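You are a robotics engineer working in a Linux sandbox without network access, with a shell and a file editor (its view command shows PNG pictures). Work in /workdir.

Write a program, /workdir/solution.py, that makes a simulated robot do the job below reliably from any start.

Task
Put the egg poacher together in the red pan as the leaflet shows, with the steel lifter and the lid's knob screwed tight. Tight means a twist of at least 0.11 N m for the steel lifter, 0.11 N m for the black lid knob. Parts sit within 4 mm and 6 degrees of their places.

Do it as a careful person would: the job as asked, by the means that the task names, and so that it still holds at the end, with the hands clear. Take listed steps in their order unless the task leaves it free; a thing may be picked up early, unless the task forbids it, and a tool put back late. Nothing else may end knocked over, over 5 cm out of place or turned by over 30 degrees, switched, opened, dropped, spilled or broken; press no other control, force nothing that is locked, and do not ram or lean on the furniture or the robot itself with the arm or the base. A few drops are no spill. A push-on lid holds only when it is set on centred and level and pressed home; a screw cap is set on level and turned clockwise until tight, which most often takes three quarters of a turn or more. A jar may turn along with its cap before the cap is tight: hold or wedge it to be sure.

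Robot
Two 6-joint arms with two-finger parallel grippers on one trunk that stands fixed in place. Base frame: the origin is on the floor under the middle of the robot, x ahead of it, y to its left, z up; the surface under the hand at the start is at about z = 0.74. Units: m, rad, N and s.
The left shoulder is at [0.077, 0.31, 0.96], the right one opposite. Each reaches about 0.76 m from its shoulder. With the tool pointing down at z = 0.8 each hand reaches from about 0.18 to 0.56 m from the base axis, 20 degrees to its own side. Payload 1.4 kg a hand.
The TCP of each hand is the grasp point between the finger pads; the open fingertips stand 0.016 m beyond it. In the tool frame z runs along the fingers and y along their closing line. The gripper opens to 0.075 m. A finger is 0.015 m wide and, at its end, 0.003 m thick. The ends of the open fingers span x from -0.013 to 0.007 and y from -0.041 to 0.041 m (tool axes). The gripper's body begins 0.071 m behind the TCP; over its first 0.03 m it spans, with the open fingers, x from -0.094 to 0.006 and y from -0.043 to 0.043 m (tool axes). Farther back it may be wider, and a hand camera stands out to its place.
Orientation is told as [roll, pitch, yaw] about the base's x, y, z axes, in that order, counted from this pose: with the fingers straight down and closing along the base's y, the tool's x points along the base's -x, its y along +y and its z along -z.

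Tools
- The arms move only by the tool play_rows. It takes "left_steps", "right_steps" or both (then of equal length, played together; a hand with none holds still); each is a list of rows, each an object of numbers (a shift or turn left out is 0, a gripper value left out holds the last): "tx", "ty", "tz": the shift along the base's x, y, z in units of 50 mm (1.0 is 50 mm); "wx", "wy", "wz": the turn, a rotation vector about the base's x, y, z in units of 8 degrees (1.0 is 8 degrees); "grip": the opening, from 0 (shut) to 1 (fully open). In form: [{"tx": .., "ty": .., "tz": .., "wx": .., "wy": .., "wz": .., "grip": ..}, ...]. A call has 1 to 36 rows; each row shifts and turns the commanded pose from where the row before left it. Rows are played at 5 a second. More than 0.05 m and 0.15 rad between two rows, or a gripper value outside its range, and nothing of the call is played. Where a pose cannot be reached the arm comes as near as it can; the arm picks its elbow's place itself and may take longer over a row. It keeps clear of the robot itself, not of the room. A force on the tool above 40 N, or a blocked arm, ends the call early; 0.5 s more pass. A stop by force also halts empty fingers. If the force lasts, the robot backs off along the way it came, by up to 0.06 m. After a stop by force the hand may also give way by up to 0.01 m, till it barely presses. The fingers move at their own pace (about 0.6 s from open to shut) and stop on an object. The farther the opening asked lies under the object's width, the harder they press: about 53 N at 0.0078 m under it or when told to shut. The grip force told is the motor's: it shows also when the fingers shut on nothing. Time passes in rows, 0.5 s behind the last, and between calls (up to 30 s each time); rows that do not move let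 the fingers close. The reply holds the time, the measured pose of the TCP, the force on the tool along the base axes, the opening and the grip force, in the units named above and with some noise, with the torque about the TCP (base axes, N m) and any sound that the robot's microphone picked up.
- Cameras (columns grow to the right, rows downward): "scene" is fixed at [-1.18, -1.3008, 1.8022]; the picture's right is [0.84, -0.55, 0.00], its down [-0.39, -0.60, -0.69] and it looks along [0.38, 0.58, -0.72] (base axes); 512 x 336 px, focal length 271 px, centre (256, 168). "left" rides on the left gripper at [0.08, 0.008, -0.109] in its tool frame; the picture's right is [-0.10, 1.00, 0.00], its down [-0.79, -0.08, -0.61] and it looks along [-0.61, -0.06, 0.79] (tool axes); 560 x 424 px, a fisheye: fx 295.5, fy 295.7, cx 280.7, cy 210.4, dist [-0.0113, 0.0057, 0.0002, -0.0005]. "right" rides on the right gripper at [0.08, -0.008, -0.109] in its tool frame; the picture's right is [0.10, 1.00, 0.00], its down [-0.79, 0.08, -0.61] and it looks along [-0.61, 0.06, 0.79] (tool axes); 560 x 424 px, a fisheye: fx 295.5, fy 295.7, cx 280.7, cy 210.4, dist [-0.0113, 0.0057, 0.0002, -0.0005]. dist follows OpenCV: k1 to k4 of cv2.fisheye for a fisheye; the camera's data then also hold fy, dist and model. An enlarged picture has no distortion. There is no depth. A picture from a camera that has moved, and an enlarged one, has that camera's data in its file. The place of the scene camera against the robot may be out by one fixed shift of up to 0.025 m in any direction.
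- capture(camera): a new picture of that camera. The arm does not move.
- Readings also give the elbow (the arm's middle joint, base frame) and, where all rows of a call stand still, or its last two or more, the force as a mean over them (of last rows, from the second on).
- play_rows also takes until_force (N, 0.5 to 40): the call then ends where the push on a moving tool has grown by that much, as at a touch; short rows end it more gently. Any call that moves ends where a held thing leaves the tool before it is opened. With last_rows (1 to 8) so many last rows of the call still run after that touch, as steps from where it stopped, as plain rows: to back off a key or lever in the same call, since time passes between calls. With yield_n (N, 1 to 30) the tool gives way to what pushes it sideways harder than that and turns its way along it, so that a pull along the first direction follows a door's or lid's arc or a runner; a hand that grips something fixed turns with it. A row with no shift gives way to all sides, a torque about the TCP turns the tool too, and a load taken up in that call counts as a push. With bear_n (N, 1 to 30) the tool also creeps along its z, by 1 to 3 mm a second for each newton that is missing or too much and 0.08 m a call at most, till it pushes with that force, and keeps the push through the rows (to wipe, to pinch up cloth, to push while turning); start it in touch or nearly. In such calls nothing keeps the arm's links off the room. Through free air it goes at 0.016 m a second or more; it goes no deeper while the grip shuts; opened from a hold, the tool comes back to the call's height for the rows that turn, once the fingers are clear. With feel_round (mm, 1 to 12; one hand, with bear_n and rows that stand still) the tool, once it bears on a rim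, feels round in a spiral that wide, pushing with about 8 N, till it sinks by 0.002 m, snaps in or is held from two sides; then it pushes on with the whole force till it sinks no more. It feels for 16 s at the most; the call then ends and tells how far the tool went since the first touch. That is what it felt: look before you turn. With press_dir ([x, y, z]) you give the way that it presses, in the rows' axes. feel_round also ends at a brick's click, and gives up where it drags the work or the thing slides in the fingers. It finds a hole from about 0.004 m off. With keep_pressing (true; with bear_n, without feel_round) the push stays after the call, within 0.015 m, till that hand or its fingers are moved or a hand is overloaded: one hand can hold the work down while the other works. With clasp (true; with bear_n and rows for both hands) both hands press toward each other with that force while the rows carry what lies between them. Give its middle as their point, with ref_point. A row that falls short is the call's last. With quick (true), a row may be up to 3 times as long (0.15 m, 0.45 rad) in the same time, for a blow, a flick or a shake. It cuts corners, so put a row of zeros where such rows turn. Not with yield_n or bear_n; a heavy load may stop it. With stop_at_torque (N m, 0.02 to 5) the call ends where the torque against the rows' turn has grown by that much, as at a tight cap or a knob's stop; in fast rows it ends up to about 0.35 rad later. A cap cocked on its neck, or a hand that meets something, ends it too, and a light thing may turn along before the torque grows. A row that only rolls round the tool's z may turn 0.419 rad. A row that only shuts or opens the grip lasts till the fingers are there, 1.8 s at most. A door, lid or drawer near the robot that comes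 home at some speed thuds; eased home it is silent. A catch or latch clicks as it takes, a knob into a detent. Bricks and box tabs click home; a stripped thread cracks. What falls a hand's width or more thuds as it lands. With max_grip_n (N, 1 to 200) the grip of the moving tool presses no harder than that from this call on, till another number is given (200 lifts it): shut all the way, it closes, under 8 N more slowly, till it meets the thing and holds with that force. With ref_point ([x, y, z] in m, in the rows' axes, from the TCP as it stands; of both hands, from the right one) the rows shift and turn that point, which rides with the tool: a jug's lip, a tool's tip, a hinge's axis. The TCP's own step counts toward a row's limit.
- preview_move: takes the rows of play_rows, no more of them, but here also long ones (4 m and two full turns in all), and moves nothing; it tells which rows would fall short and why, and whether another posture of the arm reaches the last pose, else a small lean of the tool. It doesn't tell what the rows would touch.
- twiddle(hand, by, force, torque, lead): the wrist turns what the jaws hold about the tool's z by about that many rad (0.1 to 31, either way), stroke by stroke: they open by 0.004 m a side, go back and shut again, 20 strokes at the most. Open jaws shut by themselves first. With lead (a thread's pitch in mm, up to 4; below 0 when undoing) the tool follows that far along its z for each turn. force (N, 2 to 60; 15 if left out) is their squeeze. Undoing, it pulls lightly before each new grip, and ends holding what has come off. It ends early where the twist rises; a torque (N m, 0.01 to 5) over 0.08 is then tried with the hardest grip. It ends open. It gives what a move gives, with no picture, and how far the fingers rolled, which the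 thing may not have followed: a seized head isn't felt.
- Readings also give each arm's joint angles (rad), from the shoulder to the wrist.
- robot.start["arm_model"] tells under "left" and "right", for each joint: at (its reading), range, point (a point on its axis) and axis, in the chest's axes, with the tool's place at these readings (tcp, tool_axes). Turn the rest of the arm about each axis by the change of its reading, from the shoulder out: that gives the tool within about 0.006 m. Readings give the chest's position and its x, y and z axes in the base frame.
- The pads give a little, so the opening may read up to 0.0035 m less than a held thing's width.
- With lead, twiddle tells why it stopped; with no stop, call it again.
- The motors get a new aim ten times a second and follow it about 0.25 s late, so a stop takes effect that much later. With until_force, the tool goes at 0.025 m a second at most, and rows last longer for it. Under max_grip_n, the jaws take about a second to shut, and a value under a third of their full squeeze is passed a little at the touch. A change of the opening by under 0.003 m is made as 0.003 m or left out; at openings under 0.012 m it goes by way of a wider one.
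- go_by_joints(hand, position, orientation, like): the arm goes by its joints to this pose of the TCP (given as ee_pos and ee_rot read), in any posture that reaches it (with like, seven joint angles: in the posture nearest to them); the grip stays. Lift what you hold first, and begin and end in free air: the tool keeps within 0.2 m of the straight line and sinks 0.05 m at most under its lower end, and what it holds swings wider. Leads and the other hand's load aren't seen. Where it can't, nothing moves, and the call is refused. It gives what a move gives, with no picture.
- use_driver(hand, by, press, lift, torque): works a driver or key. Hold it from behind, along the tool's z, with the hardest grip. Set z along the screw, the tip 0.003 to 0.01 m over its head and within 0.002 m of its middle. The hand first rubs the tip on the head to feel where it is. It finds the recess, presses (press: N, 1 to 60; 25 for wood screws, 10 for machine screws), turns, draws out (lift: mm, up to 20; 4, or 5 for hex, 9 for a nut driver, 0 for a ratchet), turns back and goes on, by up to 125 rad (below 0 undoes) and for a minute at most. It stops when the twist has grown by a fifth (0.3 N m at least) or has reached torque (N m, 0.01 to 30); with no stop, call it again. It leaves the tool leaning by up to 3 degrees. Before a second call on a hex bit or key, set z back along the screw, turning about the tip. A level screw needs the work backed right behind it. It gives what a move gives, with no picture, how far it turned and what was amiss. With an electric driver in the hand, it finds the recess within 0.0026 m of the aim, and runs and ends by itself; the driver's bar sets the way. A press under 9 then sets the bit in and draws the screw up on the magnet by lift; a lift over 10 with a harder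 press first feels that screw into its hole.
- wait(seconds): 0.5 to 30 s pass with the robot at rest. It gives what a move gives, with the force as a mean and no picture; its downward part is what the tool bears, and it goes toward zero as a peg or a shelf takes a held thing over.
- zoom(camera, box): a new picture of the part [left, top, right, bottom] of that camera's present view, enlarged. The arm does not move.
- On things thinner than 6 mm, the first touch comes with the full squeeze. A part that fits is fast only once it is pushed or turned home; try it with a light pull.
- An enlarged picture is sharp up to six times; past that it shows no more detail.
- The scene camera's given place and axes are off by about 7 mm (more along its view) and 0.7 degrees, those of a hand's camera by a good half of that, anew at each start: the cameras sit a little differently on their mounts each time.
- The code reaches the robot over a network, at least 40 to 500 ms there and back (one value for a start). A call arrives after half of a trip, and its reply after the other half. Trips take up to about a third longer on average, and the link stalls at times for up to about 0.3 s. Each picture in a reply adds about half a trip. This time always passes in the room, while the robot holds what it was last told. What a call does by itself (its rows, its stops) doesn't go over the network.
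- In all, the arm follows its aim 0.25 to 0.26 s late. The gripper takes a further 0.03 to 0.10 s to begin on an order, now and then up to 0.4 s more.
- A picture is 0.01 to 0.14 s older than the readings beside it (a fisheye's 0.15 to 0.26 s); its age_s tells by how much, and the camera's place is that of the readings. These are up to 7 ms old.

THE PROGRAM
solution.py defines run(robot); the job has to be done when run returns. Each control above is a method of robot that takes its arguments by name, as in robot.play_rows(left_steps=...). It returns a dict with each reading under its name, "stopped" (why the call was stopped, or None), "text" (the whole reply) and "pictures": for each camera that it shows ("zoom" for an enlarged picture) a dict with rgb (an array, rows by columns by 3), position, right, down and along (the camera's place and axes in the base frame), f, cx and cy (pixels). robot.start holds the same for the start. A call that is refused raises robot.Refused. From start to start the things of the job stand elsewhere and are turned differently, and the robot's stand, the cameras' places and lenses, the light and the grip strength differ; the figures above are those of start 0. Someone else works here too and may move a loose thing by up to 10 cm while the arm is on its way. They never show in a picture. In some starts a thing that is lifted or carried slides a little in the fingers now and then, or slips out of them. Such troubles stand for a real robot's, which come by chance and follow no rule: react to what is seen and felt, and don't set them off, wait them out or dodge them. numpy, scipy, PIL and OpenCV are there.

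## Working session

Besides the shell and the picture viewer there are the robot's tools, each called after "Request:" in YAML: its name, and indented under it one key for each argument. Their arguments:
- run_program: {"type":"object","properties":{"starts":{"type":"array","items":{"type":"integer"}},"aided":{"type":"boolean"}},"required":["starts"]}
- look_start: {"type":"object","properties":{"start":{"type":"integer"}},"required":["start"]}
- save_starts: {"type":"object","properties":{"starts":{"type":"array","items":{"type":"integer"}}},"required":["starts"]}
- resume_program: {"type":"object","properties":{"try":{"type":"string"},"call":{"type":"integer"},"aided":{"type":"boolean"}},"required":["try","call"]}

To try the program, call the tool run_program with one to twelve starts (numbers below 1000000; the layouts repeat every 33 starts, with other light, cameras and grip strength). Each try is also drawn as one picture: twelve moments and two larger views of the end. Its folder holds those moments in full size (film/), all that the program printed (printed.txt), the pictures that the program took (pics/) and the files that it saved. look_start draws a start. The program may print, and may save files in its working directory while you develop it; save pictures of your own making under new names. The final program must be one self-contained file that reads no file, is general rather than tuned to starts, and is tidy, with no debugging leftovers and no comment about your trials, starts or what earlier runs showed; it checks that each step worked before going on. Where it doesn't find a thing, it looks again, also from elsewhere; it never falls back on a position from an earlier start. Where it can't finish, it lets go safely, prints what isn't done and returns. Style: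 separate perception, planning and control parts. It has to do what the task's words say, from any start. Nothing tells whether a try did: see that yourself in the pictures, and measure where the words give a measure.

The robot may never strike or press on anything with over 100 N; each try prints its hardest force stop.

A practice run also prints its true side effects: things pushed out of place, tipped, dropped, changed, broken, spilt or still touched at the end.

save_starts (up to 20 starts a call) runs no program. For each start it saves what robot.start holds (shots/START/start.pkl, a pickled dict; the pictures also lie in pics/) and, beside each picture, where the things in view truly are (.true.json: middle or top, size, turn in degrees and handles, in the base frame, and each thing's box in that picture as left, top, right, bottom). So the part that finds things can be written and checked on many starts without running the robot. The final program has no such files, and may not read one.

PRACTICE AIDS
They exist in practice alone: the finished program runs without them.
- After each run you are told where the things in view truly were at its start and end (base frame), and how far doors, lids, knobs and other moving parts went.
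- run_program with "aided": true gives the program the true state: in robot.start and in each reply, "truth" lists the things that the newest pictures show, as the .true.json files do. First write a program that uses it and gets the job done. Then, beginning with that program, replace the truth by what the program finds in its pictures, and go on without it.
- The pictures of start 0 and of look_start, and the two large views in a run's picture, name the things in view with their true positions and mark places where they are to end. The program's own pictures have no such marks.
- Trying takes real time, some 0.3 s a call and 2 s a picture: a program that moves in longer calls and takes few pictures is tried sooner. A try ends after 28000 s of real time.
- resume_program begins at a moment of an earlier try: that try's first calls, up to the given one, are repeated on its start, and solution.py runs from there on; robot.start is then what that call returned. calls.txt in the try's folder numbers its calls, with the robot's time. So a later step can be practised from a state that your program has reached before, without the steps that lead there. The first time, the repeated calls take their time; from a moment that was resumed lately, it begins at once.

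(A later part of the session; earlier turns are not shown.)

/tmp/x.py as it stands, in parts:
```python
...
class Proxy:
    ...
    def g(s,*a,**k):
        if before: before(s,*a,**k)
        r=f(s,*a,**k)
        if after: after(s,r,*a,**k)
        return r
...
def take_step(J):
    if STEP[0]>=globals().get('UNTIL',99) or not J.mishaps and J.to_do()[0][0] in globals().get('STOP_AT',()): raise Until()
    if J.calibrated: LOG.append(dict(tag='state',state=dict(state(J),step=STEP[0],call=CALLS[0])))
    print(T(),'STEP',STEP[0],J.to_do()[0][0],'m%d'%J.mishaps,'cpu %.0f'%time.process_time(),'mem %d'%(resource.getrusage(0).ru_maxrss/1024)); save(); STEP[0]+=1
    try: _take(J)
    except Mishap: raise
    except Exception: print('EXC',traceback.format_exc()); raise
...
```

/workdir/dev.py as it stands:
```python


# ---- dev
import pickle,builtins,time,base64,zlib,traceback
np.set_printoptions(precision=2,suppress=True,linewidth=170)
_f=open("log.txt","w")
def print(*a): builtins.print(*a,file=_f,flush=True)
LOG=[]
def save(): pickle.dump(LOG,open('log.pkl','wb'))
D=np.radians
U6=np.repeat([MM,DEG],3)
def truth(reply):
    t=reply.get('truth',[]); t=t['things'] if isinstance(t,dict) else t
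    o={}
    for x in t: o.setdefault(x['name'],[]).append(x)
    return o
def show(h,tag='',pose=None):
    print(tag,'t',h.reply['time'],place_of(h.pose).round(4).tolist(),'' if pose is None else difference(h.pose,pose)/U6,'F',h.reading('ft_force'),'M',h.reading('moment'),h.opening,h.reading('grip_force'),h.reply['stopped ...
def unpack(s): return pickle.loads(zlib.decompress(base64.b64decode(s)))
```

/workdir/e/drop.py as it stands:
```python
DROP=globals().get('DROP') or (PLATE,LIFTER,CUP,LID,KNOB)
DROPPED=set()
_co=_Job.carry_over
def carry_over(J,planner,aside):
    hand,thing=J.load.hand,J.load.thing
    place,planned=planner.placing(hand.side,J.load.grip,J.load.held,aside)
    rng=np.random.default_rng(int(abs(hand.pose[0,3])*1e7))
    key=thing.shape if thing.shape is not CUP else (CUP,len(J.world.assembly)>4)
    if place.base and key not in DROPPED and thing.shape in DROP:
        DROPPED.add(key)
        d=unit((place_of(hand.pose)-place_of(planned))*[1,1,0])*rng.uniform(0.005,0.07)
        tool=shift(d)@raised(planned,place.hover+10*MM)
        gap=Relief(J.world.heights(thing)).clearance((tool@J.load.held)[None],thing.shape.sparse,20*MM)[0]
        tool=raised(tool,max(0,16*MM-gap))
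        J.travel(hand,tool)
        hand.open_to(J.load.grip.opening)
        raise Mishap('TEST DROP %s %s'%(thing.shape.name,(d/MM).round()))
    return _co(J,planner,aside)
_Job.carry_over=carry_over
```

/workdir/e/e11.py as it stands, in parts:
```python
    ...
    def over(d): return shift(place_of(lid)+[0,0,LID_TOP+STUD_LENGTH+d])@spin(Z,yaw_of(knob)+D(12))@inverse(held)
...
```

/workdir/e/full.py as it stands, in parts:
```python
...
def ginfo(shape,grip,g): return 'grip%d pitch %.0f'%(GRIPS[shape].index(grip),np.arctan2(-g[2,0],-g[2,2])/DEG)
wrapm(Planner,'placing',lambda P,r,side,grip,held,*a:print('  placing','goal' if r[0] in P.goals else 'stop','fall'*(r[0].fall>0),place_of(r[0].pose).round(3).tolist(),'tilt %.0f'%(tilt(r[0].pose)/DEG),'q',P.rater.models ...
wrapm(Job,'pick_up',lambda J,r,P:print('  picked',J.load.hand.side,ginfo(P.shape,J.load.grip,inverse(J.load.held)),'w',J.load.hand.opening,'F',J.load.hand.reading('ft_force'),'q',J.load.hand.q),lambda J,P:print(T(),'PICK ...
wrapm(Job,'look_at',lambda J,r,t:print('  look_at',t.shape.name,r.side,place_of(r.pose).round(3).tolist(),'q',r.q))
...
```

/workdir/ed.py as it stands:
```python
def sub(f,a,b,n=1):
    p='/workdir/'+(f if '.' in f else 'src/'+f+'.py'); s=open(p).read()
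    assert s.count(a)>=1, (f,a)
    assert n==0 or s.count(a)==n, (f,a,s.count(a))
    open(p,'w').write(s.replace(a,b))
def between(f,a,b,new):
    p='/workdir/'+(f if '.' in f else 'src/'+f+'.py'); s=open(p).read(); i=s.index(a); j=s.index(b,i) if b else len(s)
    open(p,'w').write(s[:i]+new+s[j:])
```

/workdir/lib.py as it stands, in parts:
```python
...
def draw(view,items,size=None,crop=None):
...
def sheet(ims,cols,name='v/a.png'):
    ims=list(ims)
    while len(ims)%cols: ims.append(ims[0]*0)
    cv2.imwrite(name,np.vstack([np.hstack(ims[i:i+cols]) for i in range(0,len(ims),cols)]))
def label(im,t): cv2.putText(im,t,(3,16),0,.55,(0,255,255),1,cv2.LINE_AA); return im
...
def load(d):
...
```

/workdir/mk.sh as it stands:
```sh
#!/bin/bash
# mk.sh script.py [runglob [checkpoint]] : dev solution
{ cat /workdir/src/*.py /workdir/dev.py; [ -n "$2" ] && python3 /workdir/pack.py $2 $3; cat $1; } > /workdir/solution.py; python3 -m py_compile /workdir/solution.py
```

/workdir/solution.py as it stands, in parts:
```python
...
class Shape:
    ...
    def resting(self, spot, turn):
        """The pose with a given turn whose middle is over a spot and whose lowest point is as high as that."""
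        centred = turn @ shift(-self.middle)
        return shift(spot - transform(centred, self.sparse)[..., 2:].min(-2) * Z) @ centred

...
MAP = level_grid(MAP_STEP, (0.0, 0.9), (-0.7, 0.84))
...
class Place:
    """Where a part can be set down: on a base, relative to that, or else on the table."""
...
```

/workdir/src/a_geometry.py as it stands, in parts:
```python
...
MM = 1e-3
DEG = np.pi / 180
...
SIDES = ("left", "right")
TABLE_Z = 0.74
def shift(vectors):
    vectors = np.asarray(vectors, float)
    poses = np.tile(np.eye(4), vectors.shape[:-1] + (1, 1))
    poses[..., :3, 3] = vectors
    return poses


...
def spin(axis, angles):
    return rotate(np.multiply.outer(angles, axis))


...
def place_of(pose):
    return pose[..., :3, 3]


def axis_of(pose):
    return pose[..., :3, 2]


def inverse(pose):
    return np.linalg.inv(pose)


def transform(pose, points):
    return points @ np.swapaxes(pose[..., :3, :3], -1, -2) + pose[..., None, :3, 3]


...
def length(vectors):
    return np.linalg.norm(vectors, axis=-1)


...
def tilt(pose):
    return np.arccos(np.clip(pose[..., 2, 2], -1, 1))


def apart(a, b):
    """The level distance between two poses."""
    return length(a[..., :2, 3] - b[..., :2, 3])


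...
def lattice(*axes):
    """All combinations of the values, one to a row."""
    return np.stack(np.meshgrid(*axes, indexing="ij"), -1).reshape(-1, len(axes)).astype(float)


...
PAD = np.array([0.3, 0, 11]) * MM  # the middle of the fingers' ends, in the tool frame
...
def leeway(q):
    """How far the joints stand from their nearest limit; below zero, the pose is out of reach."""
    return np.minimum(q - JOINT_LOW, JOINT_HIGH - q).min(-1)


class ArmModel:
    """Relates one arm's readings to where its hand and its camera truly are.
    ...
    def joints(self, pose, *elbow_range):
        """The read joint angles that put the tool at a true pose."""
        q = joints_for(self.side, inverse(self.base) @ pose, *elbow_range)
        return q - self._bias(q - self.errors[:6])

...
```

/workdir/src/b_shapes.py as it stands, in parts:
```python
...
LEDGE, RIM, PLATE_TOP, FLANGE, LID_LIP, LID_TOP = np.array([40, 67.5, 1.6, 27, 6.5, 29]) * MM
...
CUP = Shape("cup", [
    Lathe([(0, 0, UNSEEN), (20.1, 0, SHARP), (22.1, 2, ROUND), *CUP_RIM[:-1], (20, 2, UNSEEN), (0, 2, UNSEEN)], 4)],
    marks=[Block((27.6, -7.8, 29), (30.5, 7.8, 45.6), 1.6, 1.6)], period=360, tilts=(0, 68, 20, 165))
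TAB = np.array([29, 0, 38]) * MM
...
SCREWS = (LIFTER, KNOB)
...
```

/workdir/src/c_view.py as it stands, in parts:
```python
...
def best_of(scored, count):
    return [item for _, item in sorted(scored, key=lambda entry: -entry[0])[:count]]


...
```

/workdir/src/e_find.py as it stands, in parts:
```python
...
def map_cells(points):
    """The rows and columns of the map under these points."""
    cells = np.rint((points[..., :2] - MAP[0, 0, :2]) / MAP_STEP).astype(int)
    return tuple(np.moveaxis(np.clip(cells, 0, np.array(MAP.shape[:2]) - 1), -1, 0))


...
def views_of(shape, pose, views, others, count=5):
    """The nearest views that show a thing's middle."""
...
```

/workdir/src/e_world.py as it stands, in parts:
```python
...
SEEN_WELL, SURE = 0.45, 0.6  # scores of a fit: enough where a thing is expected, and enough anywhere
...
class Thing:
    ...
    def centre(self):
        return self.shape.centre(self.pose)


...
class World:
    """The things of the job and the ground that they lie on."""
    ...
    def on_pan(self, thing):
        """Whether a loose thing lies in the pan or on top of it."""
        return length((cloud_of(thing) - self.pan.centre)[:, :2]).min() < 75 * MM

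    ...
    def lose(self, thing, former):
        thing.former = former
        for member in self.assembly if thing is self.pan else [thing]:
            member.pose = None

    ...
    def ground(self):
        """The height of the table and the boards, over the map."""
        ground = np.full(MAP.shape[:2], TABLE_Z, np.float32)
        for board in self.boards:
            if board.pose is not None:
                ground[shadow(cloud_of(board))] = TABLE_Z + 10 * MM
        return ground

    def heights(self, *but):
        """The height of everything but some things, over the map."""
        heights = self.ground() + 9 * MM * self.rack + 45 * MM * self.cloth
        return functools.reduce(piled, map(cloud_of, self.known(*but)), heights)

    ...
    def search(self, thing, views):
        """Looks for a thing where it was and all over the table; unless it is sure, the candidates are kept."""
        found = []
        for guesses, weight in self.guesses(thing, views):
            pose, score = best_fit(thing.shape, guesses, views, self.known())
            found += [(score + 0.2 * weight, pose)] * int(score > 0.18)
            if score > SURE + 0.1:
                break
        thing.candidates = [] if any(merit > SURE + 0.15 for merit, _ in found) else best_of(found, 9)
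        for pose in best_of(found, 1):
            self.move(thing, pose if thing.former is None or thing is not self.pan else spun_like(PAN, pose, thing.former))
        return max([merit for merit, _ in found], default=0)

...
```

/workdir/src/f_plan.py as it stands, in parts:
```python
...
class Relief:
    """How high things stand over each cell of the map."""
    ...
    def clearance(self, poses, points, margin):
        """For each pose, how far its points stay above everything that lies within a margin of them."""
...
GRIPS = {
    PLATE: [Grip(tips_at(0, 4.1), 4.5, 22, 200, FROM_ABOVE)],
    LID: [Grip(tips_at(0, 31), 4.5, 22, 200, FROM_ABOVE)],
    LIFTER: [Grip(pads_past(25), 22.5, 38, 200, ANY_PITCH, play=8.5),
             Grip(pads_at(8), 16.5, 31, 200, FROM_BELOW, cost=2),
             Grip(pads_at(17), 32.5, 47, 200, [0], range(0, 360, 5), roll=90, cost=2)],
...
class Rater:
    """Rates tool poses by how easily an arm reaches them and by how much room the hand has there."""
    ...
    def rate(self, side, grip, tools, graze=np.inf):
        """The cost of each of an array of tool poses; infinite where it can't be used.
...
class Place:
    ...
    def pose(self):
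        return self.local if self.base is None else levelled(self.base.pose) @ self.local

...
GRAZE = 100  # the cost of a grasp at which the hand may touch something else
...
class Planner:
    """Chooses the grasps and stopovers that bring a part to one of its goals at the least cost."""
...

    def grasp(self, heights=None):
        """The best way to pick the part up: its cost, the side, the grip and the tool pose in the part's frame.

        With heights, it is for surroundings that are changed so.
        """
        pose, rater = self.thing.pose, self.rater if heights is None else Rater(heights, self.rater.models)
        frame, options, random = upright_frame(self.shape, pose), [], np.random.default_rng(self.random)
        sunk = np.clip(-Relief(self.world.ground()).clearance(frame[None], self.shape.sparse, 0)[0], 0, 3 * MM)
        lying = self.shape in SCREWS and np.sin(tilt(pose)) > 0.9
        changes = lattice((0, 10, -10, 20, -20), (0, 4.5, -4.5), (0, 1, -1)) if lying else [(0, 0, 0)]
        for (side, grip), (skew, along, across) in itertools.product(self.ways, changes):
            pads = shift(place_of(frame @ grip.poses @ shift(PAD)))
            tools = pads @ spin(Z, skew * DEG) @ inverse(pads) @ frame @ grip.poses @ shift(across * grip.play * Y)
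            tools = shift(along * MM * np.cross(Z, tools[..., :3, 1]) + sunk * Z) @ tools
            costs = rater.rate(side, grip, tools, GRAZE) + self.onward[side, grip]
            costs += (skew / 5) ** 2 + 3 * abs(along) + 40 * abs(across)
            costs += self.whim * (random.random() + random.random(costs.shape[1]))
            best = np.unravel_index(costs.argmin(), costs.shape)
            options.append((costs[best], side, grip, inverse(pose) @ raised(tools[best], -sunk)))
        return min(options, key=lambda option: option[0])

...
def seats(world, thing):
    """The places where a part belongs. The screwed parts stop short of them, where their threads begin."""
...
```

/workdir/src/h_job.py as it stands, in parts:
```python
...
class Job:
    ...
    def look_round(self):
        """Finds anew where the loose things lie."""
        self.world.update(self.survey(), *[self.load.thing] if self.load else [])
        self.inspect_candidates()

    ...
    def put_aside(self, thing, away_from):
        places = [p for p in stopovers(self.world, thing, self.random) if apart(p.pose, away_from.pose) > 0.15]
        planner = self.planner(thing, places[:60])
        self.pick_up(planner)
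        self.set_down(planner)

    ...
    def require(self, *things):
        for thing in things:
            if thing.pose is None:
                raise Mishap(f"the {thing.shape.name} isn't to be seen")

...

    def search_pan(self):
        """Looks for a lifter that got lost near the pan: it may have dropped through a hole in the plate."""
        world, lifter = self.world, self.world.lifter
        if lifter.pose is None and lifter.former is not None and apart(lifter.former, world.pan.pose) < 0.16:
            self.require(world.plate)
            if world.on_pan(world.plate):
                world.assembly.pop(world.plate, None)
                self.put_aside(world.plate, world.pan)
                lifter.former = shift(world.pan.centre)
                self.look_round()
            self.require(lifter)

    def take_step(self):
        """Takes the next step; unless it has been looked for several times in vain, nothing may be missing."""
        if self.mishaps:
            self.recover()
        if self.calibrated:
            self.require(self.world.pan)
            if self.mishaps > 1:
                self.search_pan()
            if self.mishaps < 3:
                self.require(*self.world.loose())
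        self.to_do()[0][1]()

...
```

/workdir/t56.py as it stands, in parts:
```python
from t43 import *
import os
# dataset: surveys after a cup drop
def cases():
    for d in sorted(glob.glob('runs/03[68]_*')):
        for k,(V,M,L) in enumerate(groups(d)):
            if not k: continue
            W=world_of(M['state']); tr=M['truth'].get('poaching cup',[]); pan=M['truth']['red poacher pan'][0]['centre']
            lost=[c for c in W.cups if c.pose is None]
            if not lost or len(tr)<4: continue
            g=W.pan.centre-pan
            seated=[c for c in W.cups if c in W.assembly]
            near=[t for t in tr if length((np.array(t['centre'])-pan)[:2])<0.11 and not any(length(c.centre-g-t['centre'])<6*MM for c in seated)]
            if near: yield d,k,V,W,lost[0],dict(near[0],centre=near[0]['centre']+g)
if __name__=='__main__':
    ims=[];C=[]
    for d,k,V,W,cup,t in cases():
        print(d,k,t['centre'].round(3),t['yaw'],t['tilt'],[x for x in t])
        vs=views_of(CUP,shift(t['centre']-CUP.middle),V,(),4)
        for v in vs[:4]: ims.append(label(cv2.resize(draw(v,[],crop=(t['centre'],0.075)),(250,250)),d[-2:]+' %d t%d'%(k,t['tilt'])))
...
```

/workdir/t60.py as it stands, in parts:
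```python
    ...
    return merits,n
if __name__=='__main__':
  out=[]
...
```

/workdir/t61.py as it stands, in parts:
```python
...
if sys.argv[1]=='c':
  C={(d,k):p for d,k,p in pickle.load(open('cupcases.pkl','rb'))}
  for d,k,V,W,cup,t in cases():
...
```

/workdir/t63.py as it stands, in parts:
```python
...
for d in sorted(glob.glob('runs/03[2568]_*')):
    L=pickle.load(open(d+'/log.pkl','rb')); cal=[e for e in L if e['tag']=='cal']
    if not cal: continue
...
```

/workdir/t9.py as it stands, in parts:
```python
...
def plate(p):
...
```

```bash
cd /workdir; export OMP_NUM_THREADS=1 OPENBLAS_NUM_THREADS=1; cat > t64.py <<'EOF'
from t56 import *
C={(d,k):p for d,k,p in pickle.load(open('cupcases.pkl','rb'))}
ims=[];out=[]
for d,k,V,W,cup,t in cases():
    if (d,k) not in C: continue
    cup.pose=C[d,k]; L=pickle.load(open(d+'/log.pkl','rb')); cal=[e for e in L if e['tag']=='cal'][0]; models={s:ArmModel(s,*cal['models'][s]) for s in SIDES}
    out.append((d,k,[t.pose for t in W.things],{W.things.index(t):p for t,p in W.assembly.items()},[np.packbits(m) for m in (W.table,W.cloth,W.rack)],cal['models'],W.things.index(cup)))
    P=Planner(W,cup,seats(W,cup),models,np.random.default_rng(0)); c,side,grip,g=P.grasp()
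    rel=inverse(W.plate.pose)@cup.pose
    print(d[-2:],k,'tilt %.0f'%(tilt(cup.pose)/DEG),'centre',(CUP.centre(rel)/MM).round(),'tab',(place_of(rel@shift(TAB))/MM).round(),'cost %.1f'%c,side,GRIPS[CUP].index(grip),'seated',sum(c in W.assembly for c in W.cups),flush=True)
    vs=views_of(CUP,cup.pose,V,(),2)
    for v in vs[:2]: ims.append(label(cv2.resize(draw(v,[],crop=(cup.centre,0.09)),(260,260)),d[-2:]+' %d t%d'%(k,tilt(cup.pose)/DEG)))
sheet(ims,6); pickle.dump(out,open('cupworlds.pkl','wb'))
EOF
time python3 t64.py
```

```text
26 1 tilt 50 centre [-35. -39.  11.] tab [-26. -57.  37.] cost 35.7 left 1 seated 1
26 2 tilt 51 centre [-38. -37.  11.] tab [-27. -56.  36.] cost 35.8 left 1 seated 1
50 4 tilt 74 centre [31. 31. 11.] tab [ 36.  54. -12.] cost inf left 0 seated 0
50 11 tilt 66 centre [36. 34. 11.] tab [39. 60. -8.] cost inf left 0 seated 1
50 15 tilt 66 centre [39. 33.  8.] tab [ 42.  60. -10.] cost inf left 0 seated 1
51 6 tilt 2 centre [-36.  35.  -3.] tab [-62.  48.  13.] cost 8.0 left 0 seated 0
52 5 tilt 1 centre [-58.   6.  26.] tab [-80.  26.  41.] cost 4.1 left 0 seated 0
53 6 tilt 1 centre [-35. -38.   0.] tab [-55. -59.  16.] cost 8.1 left 0 seated 0
53 9 tilt 35 centre [-34. -38.  25.] tab [-61. -22.  36.] cost 36.7 left 1 seated 2
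54 5 tilt 59 centre [-34.  35.  15.] tab [-55.  16.  31.] cost 43.0 right 1 seated 0
55 6 tilt 36 centre [-32.  35.  12.] tab [-31.  62.  30.] cost 36.0 left 1 seated 0
real	1m9.254s
user	1m11.910s
sys	0m4.297s
```

View /workdir/v/a.png

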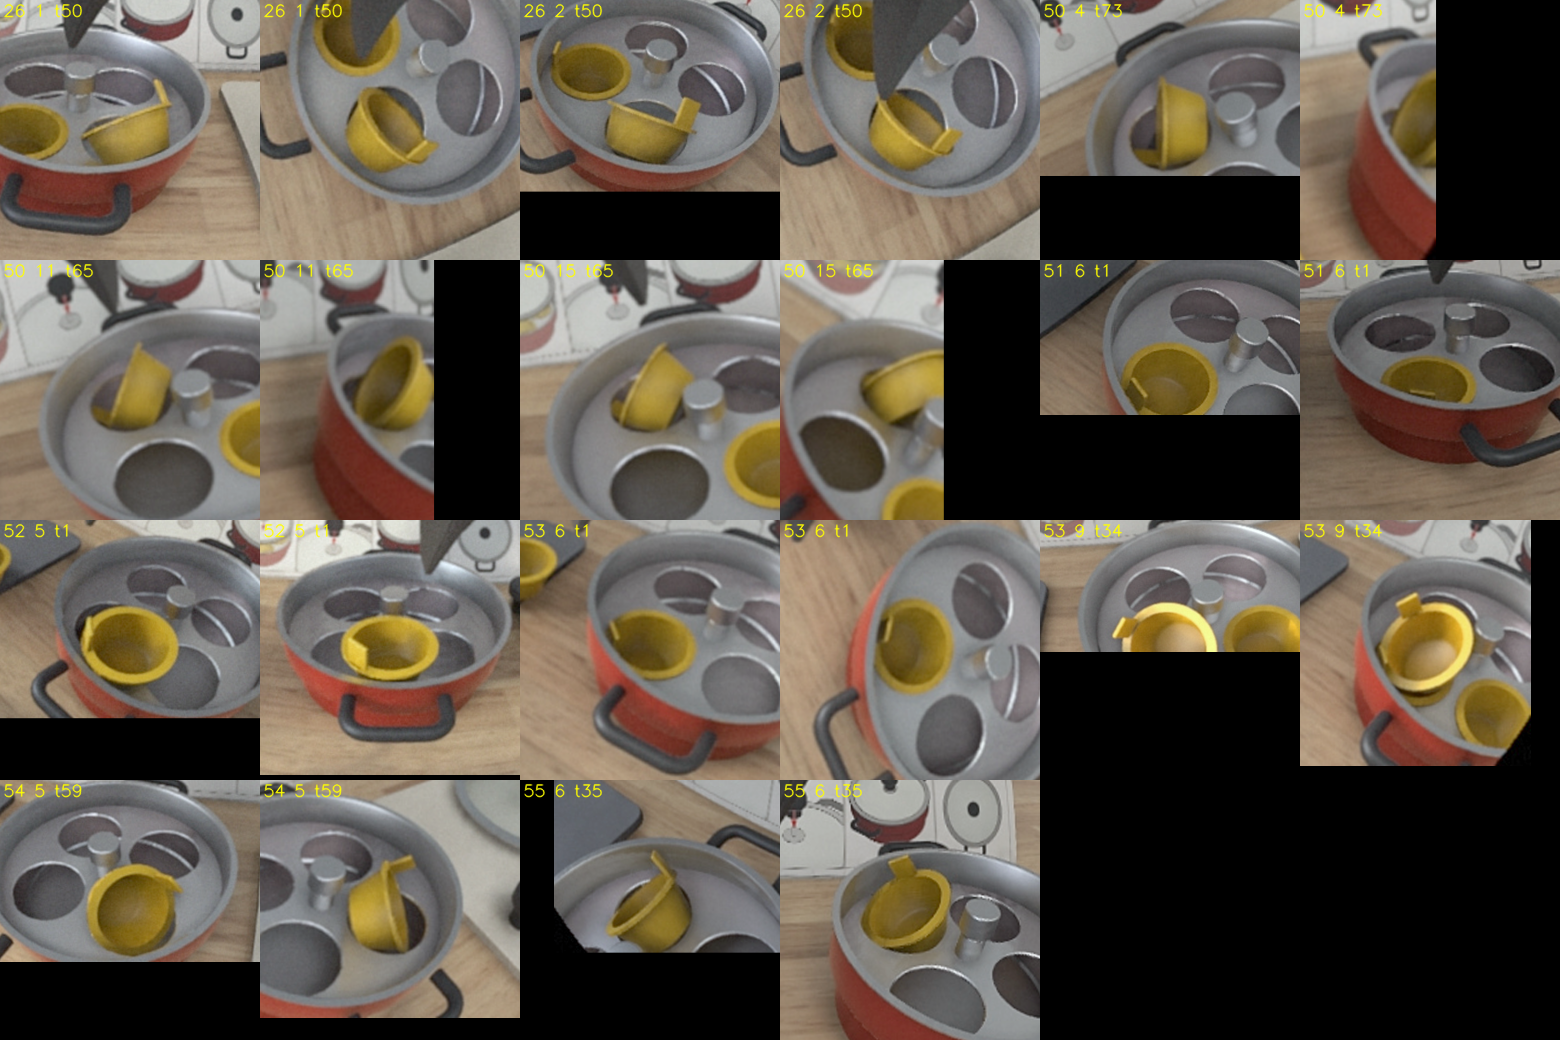

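```bash
cd /workdir; export OMP_NUM_THREADS=1 OPENBLAS_NUM_THREADS=1; cat > t65.py <<'EOF'
from lib import *
def worlds():
    for d,k,poses,asm,maps,models,i in pickle.load(open('cupworlds.pkl','rb')):
        W=World()
        for t,p in zip(W.things,poses): t.pose=p
        W.assembly={W.things[j]:p for j,p in asm.items()}
        W.table,W.cloth,W.rack=(np.unpackbits(m)[:W.table.size].reshape(W.table.shape)>0 for m in maps)
        yield d[-2:],k,W,W.things[i],{s:ArmModel(s,*models[s]) for s in SIDES}
if __name__=='__main__':
  for d,k,W,cup,models in worlds():
    if d!='50': continue
    print(d,k,'pan',W.pan.centre,'cup',cup.centre,'axis',axis_of(cup.pose))
    P=Planner(W,cup,seats(W,cup),models,np.random.default_rng(0)); R=P.rater
    for side,grip in P.ways:
        tools=cup.pose@grip.poses; ok=(tools[...,2,2]<-np.cos(56*DEG))&(abs(tools[...,2,1])<np.sin(32*DEG)); T_=tools[ok]
        if not len(T_): continue
        q=models[side].joints(T_); r=(leeway(q)>0.1)&(q[:,2]>0.68); T_=T_[r]
        c=R.rate(side,grip,tools,GRAZE)
        print(' ',side,GRIPS[CUP].index(grip),'upright',ok.sum(),'reach',r.sum(),'fingers',(R.relief.clearance(T_,grip.fingers,0)>-1*MM).sum(),'body',(R.relief.clearance(T_,grip.body,6*MM)>1*MM).sum(),'rated',np.isfinite(c).sum(),c.min(),'onward',np.isfinite(c+P.onward[side,grip]).sum())
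EOF
python3 t65.py
```

```text
50 4 pan [0.57 0.12 0.77] cup [0.6  0.15 0.79] axis [0.43 0.86 0.28]
  left 0 upright 10 reach 0 fingers 0 body 0 rated 0 inf onward 0
  left 1 upright 260 reach 55 fingers 0 body 34 rated 0 inf onward 0
  left 2 upright 16 reach 6 fingers 0 body 0 rated 0 inf onward 0
  right 0 upright 10 reach 0 fingers 0 body 0 rated 0 inf onward 0
  right 1 upright 260 reach 0 fingers 0 body 0 rated 0 inf onward 0
  right 2 upright 16 reach 2 fingers 0 body 0 rated 0 inf onward 0
50 11 pan [0.6  0.12 0.78] cup [0.64 0.16 0.79] axis [0.42 0.81 0.41]
  left 0 upright 12 reach 0 fingers 0 body 0 rated 0 inf onward 0
  left 1 upright 300 reach 39 fingers 0 body 17 rated 0 inf onward 0
  left 2 upright 4 reach 0 fingers 0 body 0 rated 0 inf onward 0
  right 0 upright 12 reach 0 fingers 0 body 0 rated 0 inf onward 0
  right 1 upright 300 reach 0 fingers 0 body 0 rated 0 inf onward 0
  right 2 upright 4 reach 0 fingers 0 body 0 rated 0 inf onward 0
50 15 pan [0.6  0.13 0.78] cup [0.64 0.16 0.79] axis [0.41 0.81 0.41]
  left 0 upright 12 reach 0 fingers 0 body 0 rated 0 inf onward 0
  left 1 upright 302 reach 39 fingers 0 body 19 rated 0 inf onward 0
  left 2 upright 4 reach 0 fingers 0 body 0 rated 0 inf onward 0
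  right 0 upright 12 reach 0 fingers 0 body 0 rated 0 inf onward 0
  right 1 upright 302 reach 0 fingers 0 body 0 rated 0 inf onward 0
  right 2 upright 4 reach 0 fingers 0 body 0 rated 0 inf onward 0
```

```bash
cd /workdir; export OMP_NUM_THREADS=1 OPENBLAS_NUM_THREADS=1; cat > t66.py <<'EOF'
from t65 import *
for d,k,W,cup,models in worlds():
    if d!='50': continue
    R=Rater(W.heights(cup),models); grip=GRIPS[CUP][1]
    for back in (0,4,8,12):
        tools=cup.pose@grip.poses@shift(-back*MM*Z); side='left'
        ok=(tools[...,2,2]<-np.cos(56*DEG))&(abs(tools[...,2,1])<np.sin(32*DEG)); T_=tools[ok]
        q=models[side].joints(T_); r=(leeway(q)>0.1)&(q[:,2]>0.68); T_=T_[r]
        cl=R.relief.clearance(T_,grip.fingers,0); i=cl.argmax(); p=transform(T_[i],grip.fingers); g=p[:,2]-R.relief.heights[map_cells(p)]
        print(k,back,len(T_),'best clearance %.1f'%(cl.max()/MM),'at',(grip.fingers[g.argmin()]/MM).round(),'r %.0f'%(length((p[g.argmin()]-W.pan.centre)[:2])/MM),R.rate(side,grip,tools,GRAZE).min())
EOF
python3 t66.py
```

```text
4 0 55 best clearance -2.1 at [ 8. 39. 16.] r 53 inf
4 4 55 best clearance 0.9 at [ 8. 39. 16.] r 51 120.43897896471321
4 8 55 best clearance 3.9 at [ 8. 39. 16.] r 49 9.725363570202305
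4 12 54 best clearance 6.9 at [ 8. 39. 16.] r 47 9.697455469828318
11 0 39 best clearance -6.1 at [ -7. -39.  16.] r 53 inf
11 4 39 best clearance -2.3 at [ -7. -39.  16.] r 54 inf
11 8 39 best clearance 1.5 at [ -7. -39.  16.] r 55 12.367966867091297
11 12 39 best clearance 5.2 at [ -7. -39.  16.] r 55 10.502886288889508
15 0 39 best clearance -8.0 at [ -7. -39.  16.] r 53 inf
15 4 39 best clearance -4.2 at [ -7. -39.  16.] r 54 inf
15 8 39 best clearance -0.4 at [ -7. -39.  16.] r 54 117.28425247317368
15 12 39 best clearance 3.4 at [ -7. -39.  16.] r 55 11.12874847909741
```

```bash
cd /workdir; cat > /tmp/e2.py <<'EOF'
from ed import *
between('f_plan','''        lying = self.shape in SCREWS and np.sin(tilt(pose)) > 0.9
''','''            costs += self.whim''','''        for (side, grip), (skew, along, across, short) in itertools.product(self.ways, self._compromises()):
            pads = shift(place_of(frame @ grip.poses @ shift(PAD)))
            tools = pads @ spin(Z, skew * DEG) @ inverse(pads) @ frame @ grip.poses
            tools = tools @ shift(across * grip.play * Y - short * MM * Z)
            tools = shift(along * MM * np.cross(Z, tools[..., :3, 1]) + sunk * Z) @ tools
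            costs = rater.rate(side, grip, tools, GRAZE) + self.onward[side, grip]
            costs += (skew / 5) ** 2 + 3 * abs(along) + 40 * abs(across) + 5 * short
''')
sub('f_plan','''    def grasp(self, heights=None):
''','''    def _compromises(self):
        """How a grasp may be changed to get at a part that has fallen over.

        Each row has a skew in degrees, a shift along the part in mm, one across it as a share of the
        grip's play, and by how many mm the fingers stop short.
        """
        lean = np.sin(tilt(self.thing.pose))
        if self.shape in SCREWS and lean > 0.9:
            return lattice((0, 10, -10, 20, -20), (0, 4.5, -4.5), (0, 1, -1), [0])
        return lattice([0], [0], [0], (0, 3, 6, 9) if self.shape is CUP and lean > 0.3 else [0])

    def grasp(self, heights=None):
''')
sub('e_world','''        thing.candidates = [] if any(merit > SURE + 0.15 for merit, _ in found) else best_of(found, 9)
''','''        sure = SURE + (0.3 if thing.shape is CUP and thing.former is not None else 0.15)  # a fallen cup leans anyhow
        thing.candidates = [] if any(merit > sure for merit, _ in found) else best_of(found, 9)
''')
between('h_job','    def search_pan(self):','    def take_step(self):','''    def uncover_lifter(self):
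        """Takes the plate out again if the lifter has dropped through one of its holes, or may have."""
        world, lifter = self.world, self.world.lifter
        if lifter.pose is None:
            below = self.mishaps > 1 and lifter.former is not None and apart(lifter.former, world.pan.pose) < 0.16
        else:
            below = world.on_pan(lifter) and lifter.centre[2] < TABLE_Z + LEDGE - 10 * MM
        if below:
            self.require(world.plate)
            if world.on_pan(world.plate):
                world.assembly.pop(world.plate, None)
                self.put_aside(world.plate, world.pan)
                world.lose(lifter, shift(world.pan.centre))
                self.look_round()
            self.require(lifter)

''')
sub('h_job','''            if self.mishaps > 1:
                self.search_pan()
''','''            self.uncover_lifter()
''')
EOF
PYTHONPATH=. python3 /tmp/e2.py; export OMP_NUM_THREADS=1 OPENBLAS_NUM_THREADS=1; cat > t67.py <<'EOF'
from t65 import *
for d,k,W,cup,models in worlds():
    t=time.time(); P=Planner(W,cup,seats(W,cup),models,np.random.default_rng(0)); t1=time.time(); c,side,grip,g=P.grasp()
    print(d,k,'cost %.1f'%c,side,GRIPS[CUP].index(grip),(place_of(g@shift(PAD))/MM).round(),'%.1f %.1f'%(t1-t,time.time()-t1))
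EOF
python3 t67.py; grep -n "search_pan" -r e/ dev.py src/
```

```text
26 1 cost 35.7 left 1 [ 0.  0. 28.] 1.8 0.1
26 2 cost 35.8 left 1 [ 0. -0. 28.] 1.8 0.1
50 4 cost 84.0 left 1 [-5.  2. 25.] 1.8 0.1
50 11 cost inf left 0 [26. -0. 41.] 1.8 0.1
50 15 cost inf left 0 [26. -0. 41.] 1.8 0.1
51 6 cost 8.0 left 0 [25.  0. 37.] 2.0 0.1
52 5 cost 4.1 left 0 [25. -0. 37.] 2.1 0.1
53 6 cost 8.1 left 0 [25.  0. 38.] 2.0 0.1
53 9 cost 36.7 left 1 [ 0. -0. 28.] 2.0 0.1
54 5 cost 43.0 right 1 [-0. -0. 28.] 1.8 0.1
55 6 cost 36.0 left 1 [-0.  0. 28.] 2.0 0.1
```

```bash
cd /workdir; export OMP_NUM_THREADS=1 OPENBLAS_NUM_THREADS=1; cat > t68.py <<'EOF'
from t65 import *
for d,k,W,cup,models in worlds():
    if (d,k)!=('50',11): continue
    P=Planner(W,cup,seats(W,cup),models,np.random.default_rng(0)); grip=GRIPS[CUP][1]; side='left'
    print(len(P.places),np.isfinite(P.rest).sum())
    for short in (6,8,9,12):
        c=P.rater.rate(side,grip,cup.pose@grip.poses@shift(-short*MM*Z),GRAZE)
        print(short,[(-180+5*i,10*j,round(c[i,j]),P.onward[side,grip][i,j].round()) for i,j in np.argwhere(np.isfinite(c))])
    print(np.isfinite(P.onward[side,grip]).sum(), 'sunk',Relief(W.ground()).clearance(cup.pose[None],CUP.sparse,0))
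    for i in range(0,72,2): print('%4d'%(-180+5*i),''.join('#' if np.isfinite(x) else '.' for x in P.onward[side,grip][i]))
EOF
python3 t68.py
```

```text
306 306
6 [(np.int64(-65), np.int64(140), 116, np.float64(inf)), (np.int64(-60), np.int64(140), 118, np.float64(inf))]
8 [(np.int64(-80), np.int64(140), 116, np.float64(inf)), (np.int64(-75), np.int64(140), 115, np.float64(inf)), (np.int64(-70), np.int64(140), 115, np.float64(inf)), (np.int64(-65), np.int64(140), 12, np.float64(inf)), (np.int64(-60), np.int64(140), 118, np.float64(inf)), (np.int64(80), np.int64(320), 117, np.float64(inf))]
9 [(np.int64(-80), np.int64(140), 116, np.float64(inf)), (np.int64(-75), np.int64(140), 11, np.float64(inf)), (np.int64(-70), np.int64(140), 11, np.float64(inf)), (np.int64(-65), np.int64(140), 12, np.float64(inf)), (np.int64(-60), np.int64(140), 14, np.float64(inf)), (np.int64(80), np.int64(320), 117, np.float64(inf)), (np.int64(85), np.int64(320), 116, np.float64(inf)), (np.int64(90), np.int64(320), 115, np.float64(inf))]
12 [(np.int64(-85), np.int64(140), 112, np.float64(inf)), (np.int64(-80), np.int64(140), 11, np.float64(inf)), (np.int64(-75), np.int64(140), 11, np.float64(inf)), (np.int64(-70), np.int64(140), 11, np.float64(inf)), (np.int64(-65), np.int64(140), 12, np.float64(inf)), (np.int64(-60), np.int64(140), 14, np.float64(inf)), (np.int64(80), np.int64(320), 13, np.float64(inf)), (np.int64(85), np.int64(320), 12, np.float64(inf)), (np.int64(90), np.int64(320), 11, np.float64(inf)), (np.int64(95), np.int64(320), 115, np.float64(inf)), (np.int64(100), np.int64(320), 115, np.float64(inf)), (np.int64(105), np.int64(320), 115, np.float64(inf))]
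939 sunk [0.02]
-180 ....................................
-170 ....................................
-160 ....................................
-150 ....................................
-140 ....................................
-130 ....................................
-120 ....................................
-110 .................####...............
-100 ................######..............
 -90 ...............#######..............
 -80 ...............#######..............
 -70 ...............#######..............
 -60 ...............#######..............
 -50 .......####....#######..........####
 -40 ####################################
 -30 ####################################
 -20 ####################################
 -10 ####################################
   0 ####################################
  10 ####################################
  20 ####################################
  30 ####################################
  40 ####################################
  50 ####################################
  60 ####.............................###
  70 ####.............................###
  80 ####.............................###
  90 ####.............................###
 100 ####.............................###
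 110 ####.............................###
 120 ###...............................##
 130 ....................................
 140 ....................................
 150 ....................................
 160 ....................................
 170 ....................................
```

```bash
cd /workdir; cat > /tmp/e3.py <<'EOF'
from ed import *
between('f_plan','''        pose = shape.resting(MAP[i, j] + ground[i, j] * Z''','''        places.append(Place(pose''','''        roll = random.uniform(-lean, lean) if shape is CUP else 0.0
        turn = spin(Z, random.uniform(0, 2 * np.pi)) @ spin(Y, lean) @ spin(Z, roll)
        pose = shape.resting(MAP[i, j] + ground[i, j] * Z, turn)
        risk = 3 * (lean > 0) + 3 * abs(roll) + 3 * np.exp((shape.radius - free[i, j]) / 0.033) \\
            + 10 * np.exp(-inside[i, j] / 0.1)
''')
EOF
PYTHONPATH=. python3 /tmp/e3.py; export OMP_NUM_THREADS=1 OPENBLAS_NUM_THREADS=1; python3 t67.py; { echo 'DROP=(CUP,)'; cat e/full.py e/drop.py; } > /tmp/x.py && ./mk.sh /tmp/x.py; python3 -c "import runpy; runpy.run_path('solution.py')"; cp -r src src_old9
```

```text
26 1 cost 36.6 left 1 [ 0.  0. 28.] 1.8 0.1
26 2 cost 35.5 left 1 [ 0. -0. 28.] 1.7 0.1
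50 4 cost 94.2 left 1 [-8.  4. 30.] 1.4 0.1
50 11 cost 102.4 left 1 [-7.  6. 30.] 1.4 0.1
50 15 cost 210.2 left 1 [-7.  6. 30.] 1.4 0.1
51 6 cost 8.0 left 0 [25.  0. 37.] 1.5 0.0
52 5 cost 4.1 left 0 [25. -0. 37.] 1.5 0.0
53 6 cost 8.1 left 0 [25.  0. 38.] 1.9 0.0
53 9 cost 36.8 left 1 [ 0. -0. 28.] 2.1 0.1
54 5 cost 45.1 right 1 [-0. -0. 28.] 1.4 0.1
55 6 cost 35.9 left 1 [-0.  0. 28.] 1.5 0.1
```

Request:
run_program:
  starts: [50,51,52,53,54,56,57]
  aided: true

```text
start 50: the program ran to its end; ended at 3360 s after 2253 calls; force stops 0; side effects: none; picture: runs/039_start50/film.png
truly, at the start (base frame, m): red poacher pan middle [0.557, 0.118, 0.774], turned -88.0 degrees; cup plate middle [0.568, 0.479, 0.767], turned -90.0 degrees; poaching cup middle [0.54, 0.301, 0.773], turned -136.0 degrees; poaching cup middle [0.355, 0.394, 0.769], turned -1.0 degrees; poaching cup middle [0.542, -0.051, 0.773], turned 93.0 degrees; poaching cup middle [0.364, -0.039, 0.769], turned 13.0 degrees; glass lid middle [0.46, -0.241, 0.773], turned 98.0 degrees; steel lifter middle [0.412, 0.514, 0.762], turned -11.0 degrees; black lid knob middle [0.45, -0.031, 0.767], turned 174.0 degrees; grey draining board middle [0.52, 0.431, 0.749], turned -90.0 degrees; cream draining board middle [0.527, -0.151, 0.745], turned -90.0 degrees
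truly, at the end (base frame, m): red poacher pan middle [0.546, 0.098, 0.774], turned -87.0 degrees; cup plate middle [0.544, 0.097, 0.788], turned -87.0 degrees; poaching cup middle [0.51, 0.06, 0.778], turned -131.0 degrees; poaching cup middle [0.581, 0.064, 0.778], turned -41.0 degrees; poaching cup middle [0.507, 0.131, 0.778], turned 138.0 degrees; poaching cup middle [0.577, 0.134, 0.778], turned 49.0 degrees; glass lid middle [0.544, 0.098, 0.824], turned 123.0 degrees; steel lifter middle [0.544, 0.097, 0.799], turned 55.0 degrees; black lid knob middle [0.544, 0.098, 0.848], turned 153.0 degrees; grey draining board middle [0.52, 0.431, 0.749], turned -90.0 degrees

start 51: the program ran to its end; ended at 1695 s after 1102 calls; force stops 0; side effects: none; picture: runs/039_start51/film.png
truly, at the start (base frame, m): red poacher pan middle [0.462, 0.083, 0.774], turned -84.0 degrees; cup plate middle [0.479, 0.421, 0.767], turned -92.0 degrees; poaching cup middle [0.251, 0.254, 0.767], turned 167.0 degrees; poaching cup middle [0.316, 0.452, 0.773], turned 97.0 degrees; poaching cup middle [0.463, -0.093, 0.773], turned 29.0 degrees; poaching cup middle [0.319, -0.251, 0.773], turned 176.0 degrees; glass lid middle [0.487, -0.249, 0.773], turned -90.0 degrees; steel lifter middle [0.314, 0.384, 0.761], turned 22.0 degrees; black lid knob middle [0.369, -0.1, 0.767], turned -162.0 degrees; cream draining board middle [0.441, -0.203, 0.745], turned -90.0 degrees; grey draining board middle [0.429, 0.375, 0.749], turned -92.0 degrees
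truly, at the end (base frame, m): red poacher pan middle [0.462, 0.083, 0.774], turned -85.0 degrees; cup plate middle [0.462, 0.083, 0.788], turned -86.0 degrees; poaching cup middle [0.501, 0.05, 0.778], turned -41.0 degrees; poaching cup middle [0.43, 0.046, 0.778], turned -132.0 degrees; poaching cup middle [0.495, 0.121, 0.778], turned 49.0 degrees; poaching cup middle [0.425, 0.116, 0.778], turned 138.0 degrees; glass lid middle [0.463, 0.084, 0.824], turned -50.0 degrees; steel lifter middle [0.462, 0.083, 0.799], turned 42.0 degrees; black lid knob middle [0.463, 0.084, 0.848], turned -145.0 degrees; grey draining board middle [0.429, 0.375, 0.749], turned -92.0 degrees; cream draining board middle [0.441, -0.203, 0.745], turned -90.0 degrees; napkin middle [0.626, -0.47, 0.763], its own corners [[0.633, -0.485, 0.741], [0.689, -0.551, 0.745], [0.702, -0.479, 0.771], [0.507, -0.383, 0.743]], 23% lying open

start 52: the program ran to its end; ended at 2086 s after 1251 calls; force stops 0; side effects: none; picture: runs/039_start52/film.png
truly, at the start (base frame, m): red poacher pan middle [0.484, 0.14, 0.774], turned -90.0 degrees; cup plate middle [0.46, 0.5, 0.767], turned -90.0 degrees; poaching cup middle [0.293, 0.212, 0.763], turned 27.0 degrees; poaching cup middle [0.422, 0.326, 0.773], turned 83.0 degrees; poaching cup middle [0.288, 0.009, 0.768], turned 95.0 degrees; poaching cup middle [0.418, -0.047, 0.773], turned -23.0 degrees; glass lid middle [0.485, -0.201, 0.773], turned -90.0 degrees; steel lifter middle [0.545, 0.318, 0.762], turned -76.0 degrees; black lid knob middle [0.55, -0.009, 0.767], turned 77.0 degrees; cream draining board middle [0.439, -0.155, 0.745], turned -90.0 degrees; grey draining board middle [0.413, 0.451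, 0.749], turned -90.0 degrees
truly, at the end (base frame, m): red poacher pan middle [0.483, 0.141, 0.774], turned -90.0 degrees; cup plate middle [0.483, 0.141, 0.788], turned -90.0 degrees; poaching cup middle [0.519, 0.105, 0.778], turned -47.0 degrees; poaching cup middle [0.449, 0.106, 0.778], turned -136.0 degrees; poaching cup middle [0.448, 0.177, 0.778], turned 137.0 degrees; poaching cup middle [0.519, 0.176, 0.778], turned 47.0 degrees; glass lid middle [0.483, 0.142, 0.824], turned -57.0 degrees; steel lifter middle [0.483, 0.141, 0.799], turned 83.0 degrees; black lid knob middle [0.483, 0.142, 0.848], turned 88.0 degrees; grey draining board middle [0.413, 0.451, 0.749], turned -90.0 degrees; cream draining board middle [0.439, -0.155, 0.745], turned -90.0 degrees; napkin middle [0.626, -0.42, 0.763], its own corners [[0.633, -0.435, 0.741], [0.689, -0.501, 0.745], [0.702, -0.429, 0.771], [0.507, -0.333, 0.743]], 23% lying open

start 53: the program ran to its end; ended at 1884 s after 1126 calls; force stops 0; side effects: none; picture: runs/039_start53/film.png
truly, at the start (base frame, m): red poacher pan middle [0.534, 0.09, 0.774], turned -90.0 degrees; cup plate middle [0.527, 0.448, 0.767], turned -91.0 degrees; poaching cup middle [0.39, 0.284, 0.773], turned -165.0 degrees; poaching cup middle [0.52, 0.262, 0.773], turned 149.0 degrees; poaching cup middle [0.333, 0.026, 0.763], turned -176.0 degrees; poaching cup middle [0.388, -0.27, 0.773], turned 3.0 degrees; glass lid middle [0.535, -0.251, 0.773], turned -90.0 degrees; steel lifter middle [0.609, 0.29, 0.762], turned 110.0 degrees; black lid knob middle [0.344, 0.128, 0.757], turned 14.0 degrees; cream draining board middle [0.489, -0.205, 0.745], turned -90.0 degrees; grey draining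 board middle [0.478, 0.401, 0.749], turned -91.0 degrees
truly, at the end (base frame, m): red poacher pan middle [0.534, 0.09, 0.774], turned -90.0 degrees; cup plate middle [0.533, 0.09, 0.788], turned -91.0 degrees; poaching cup middle [0.498, 0.125, 0.778], turned 133.0 degrees; poaching cup middle [0.497, 0.054, 0.778], turned -137.0 degrees; poaching cup middle [0.569, 0.125, 0.778], turned 42.0 degrees; poaching cup middle [0.567, 0.055, 0.778], turned -44.0 degrees; glass lid middle [0.533, 0.091, 0.824], turned -69.0 degrees; steel lifter middle [0.533, 0.09, 0.799], turned -156.0 degrees; black lid knob middle [0.533, 0.091, 0.848], turned 25.0 degrees; grey draining board middle [0.478, 0.401, 0.749], turned -91.0 degrees; cream draining board middle [0.489, -0.205, 0.745], turned -90.0 degrees

start 54: the program ran to its end; ended at 1992 s after 1254 calls; force stops 0; side effects: none; picture: runs/039_start54/film.png
truly, at the start (base frame, m): red poacher pan middle [0.567, -0.035, 0.774], turned -92.0 degrees; cup plate middle [0.579, 0.346, 0.767], turned -91.0 degrees; poaching cup middle [0.371, 0.023, 0.763], turned 36.0 degrees; poaching cup middle [0.464, 0.158, 0.773], turned 12.0 degrees; poaching cup middle [0.422, -0.288, 0.773], turned 3.0 degrees; poaching cup middle [0.367, -0.196, 0.767], turned 56.0 degrees; glass lid middle [0.585, -0.351, 0.773], turned -90.0 degrees; steel lifter middle [0.423, 0.256, 0.762], turned -126.0 degrees; black lid knob middle [0.482, -0.194, 0.767], turned -96.0 degrees; cream draining board middle [0.539, -0.305, 0.745], turned -90.0 degrees; grey draining board middle [0.53, 0.299, 0.749], turned -91.0 degrees
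truly, at the end (base frame, m): red poacher pan middle [0.574, -0.035, 0.774], turned -92.0 degrees; cup plate middle [0.572, -0.034, 0.788], turned -91.0 degrees; poaching cup middle [0.536, -0.068, 0.778], turned -137.0 degrees; poaching cup middle [0.606, -0.07, 0.778], turned -48.0 degrees; poaching cup middle [0.609, 0.001, 0.778], turned 43.0 degrees; poaching cup middle [0.538, 0.003, 0.778], turned 133.0 degrees; glass lid middle [0.572, -0.035, 0.824], turned -71.0 degrees; steel lifter middle [0.572, -0.034, 0.799], turned 127.0 degrees; black lid knob middle [0.572, -0.035, 0.848], turned -96.0 degrees; grey draining board middle [0.53, 0.299, 0.749], turned -91.0 degrees; cream draining board middle [0.539, -0.305, 0.745], turned -90.0 degrees

start 56: the program ran to its end; ended at 1538 s after 953 calls; force stops 0; side effects: none; picture: runs/039_start56/film.png
truly, at the start (base frame, m): red poacher pan middle [0.484, 0.04, 0.774], turned -90.0 degrees; cup plate middle [0.475, 0.4, 0.767], turned -89.0 degrees; poaching cup middle [0.439, 0.218, 0.773], turned -73.0 degrees; poaching cup middle [0.311, 0.286, 0.773], turned 126.0 degrees; poaching cup middle [0.556, -0.116, 0.773], turned 69.0 degrees; poaching cup middle [0.281, -0.083, 0.763], turned -156.0 degrees; glass lid middle [0.485, -0.301, 0.773], turned -90.0 degrees; steel lifter middle [0.314, 0.121, 0.752], turned 53.0 degrees; black lid knob middle [0.345, -0.252, 0.767], turned -116.0 degrees; cream draining board middle [0.439, -0.255, 0.745], turned -90.0 degrees; grey draining board middle [0.427, 0.352, 0.749], turned -89.0 degrees
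truly, at the end (base frame, m): red poacher pan middle [0.485, 0.04, 0.774], turned -90.0 degrees; cup plate middle [0.483, 0.039, 0.788], turned -91.0 degrees; poaching cup middle [0.517, 0.004, 0.778], turned -43.0 degrees; poaching cup middle [0.447, 0.075, 0.778], turned 132.0 degrees; poaching cup middle [0.518, 0.074, 0.778], turned 44.0 degrees; poaching cup middle [0.447, 0.003, 0.778], turned -135.0 degrees; glass lid middle [0.483, 0.041, 0.824], turned -61.0 degrees; steel lifter middle [0.483, 0.039, 0.799], turned 173.0 degrees; black lid knob middle [0.483, 0.041, 0.848], turned -155.0 degrees; grey draining board middle [0.427, 0.352, 0.749], turned -89.0 degrees; cream draining board middle [0.439, -0.255, 0.745], turned -90.0 degrees; napkin middle [0.626, -0.52, 0.763], its own corners [[0.633, -0.535, 0.741], [0.689, -0.601, 0.745], [0.702, -0.529, 0.771], [0.507, -0.433, 0.743]], 23% lying open

start 57: the program ran to its end; ended at 2060 s after 1257 calls; force stops 0; side effects: none; picture: runs/039_start57/film.png
truly, at the start (base frame, m): red poacher pan middle [0.53, 0.048, 0.774], turned -92.0 degrees; cup plate middle [0.52, 0.385, 0.767], turned -87.0 degrees; poaching cup middle [0.347, 0.328, 0.773], turned 43.0 degrees; poaching cup middle [0.318, 0.161, 0.763], turned -13.0 degrees; poaching cup middle [0.475, -0.128, 0.773], turned -169.0 degrees; poaching cup middle [0.297, -0.272, 0.769], turned 59.0 degrees; glass lid middle [0.59, -0.293, 0.773], turned -90.0 degrees; steel lifter middle [0.545, 0.218, 0.762], turned 118.0 degrees; black lid knob middle [0.449, -0.335, 0.767], turned 1.0 degrees; cream draining board middle [0.461, -0.254, 0.745], turned -86.0 degrees; grey draining board middle [0.474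, 0.334, 0.749], turned -87.0 degrees
truly, at the end (base frame, m): red poacher pan middle [0.538, 0.034, 0.774], turned -91.0 degrees; cup plate middle [0.538, 0.035, 0.788], turned -92.0 degrees; poaching cup middle [0.571, -0.003, 0.778], turned -49.0 degrees; poaching cup middle [0.504, 0.072, 0.778], turned 134.0 degrees; poaching cup middle [0.501, 0.001, 0.778], turned -138.0 degrees; poaching cup middle [0.575, 0.069, 0.778], turned 43.0 degrees; glass lid middle [0.539, 0.034, 0.824], turned -50.0 degrees; steel lifter middle [0.538, 0.035, 0.799], turned 39.0 degrees; black lid knob middle [0.539, 0.034, 0.848], turned 41.0 degrees; grey draining board middle [0.474, 0.334, 0.749], turned -87.0 degrees; cream draining board middle [0.461, -0.254, 0.745], turned -86.0 degrees
```

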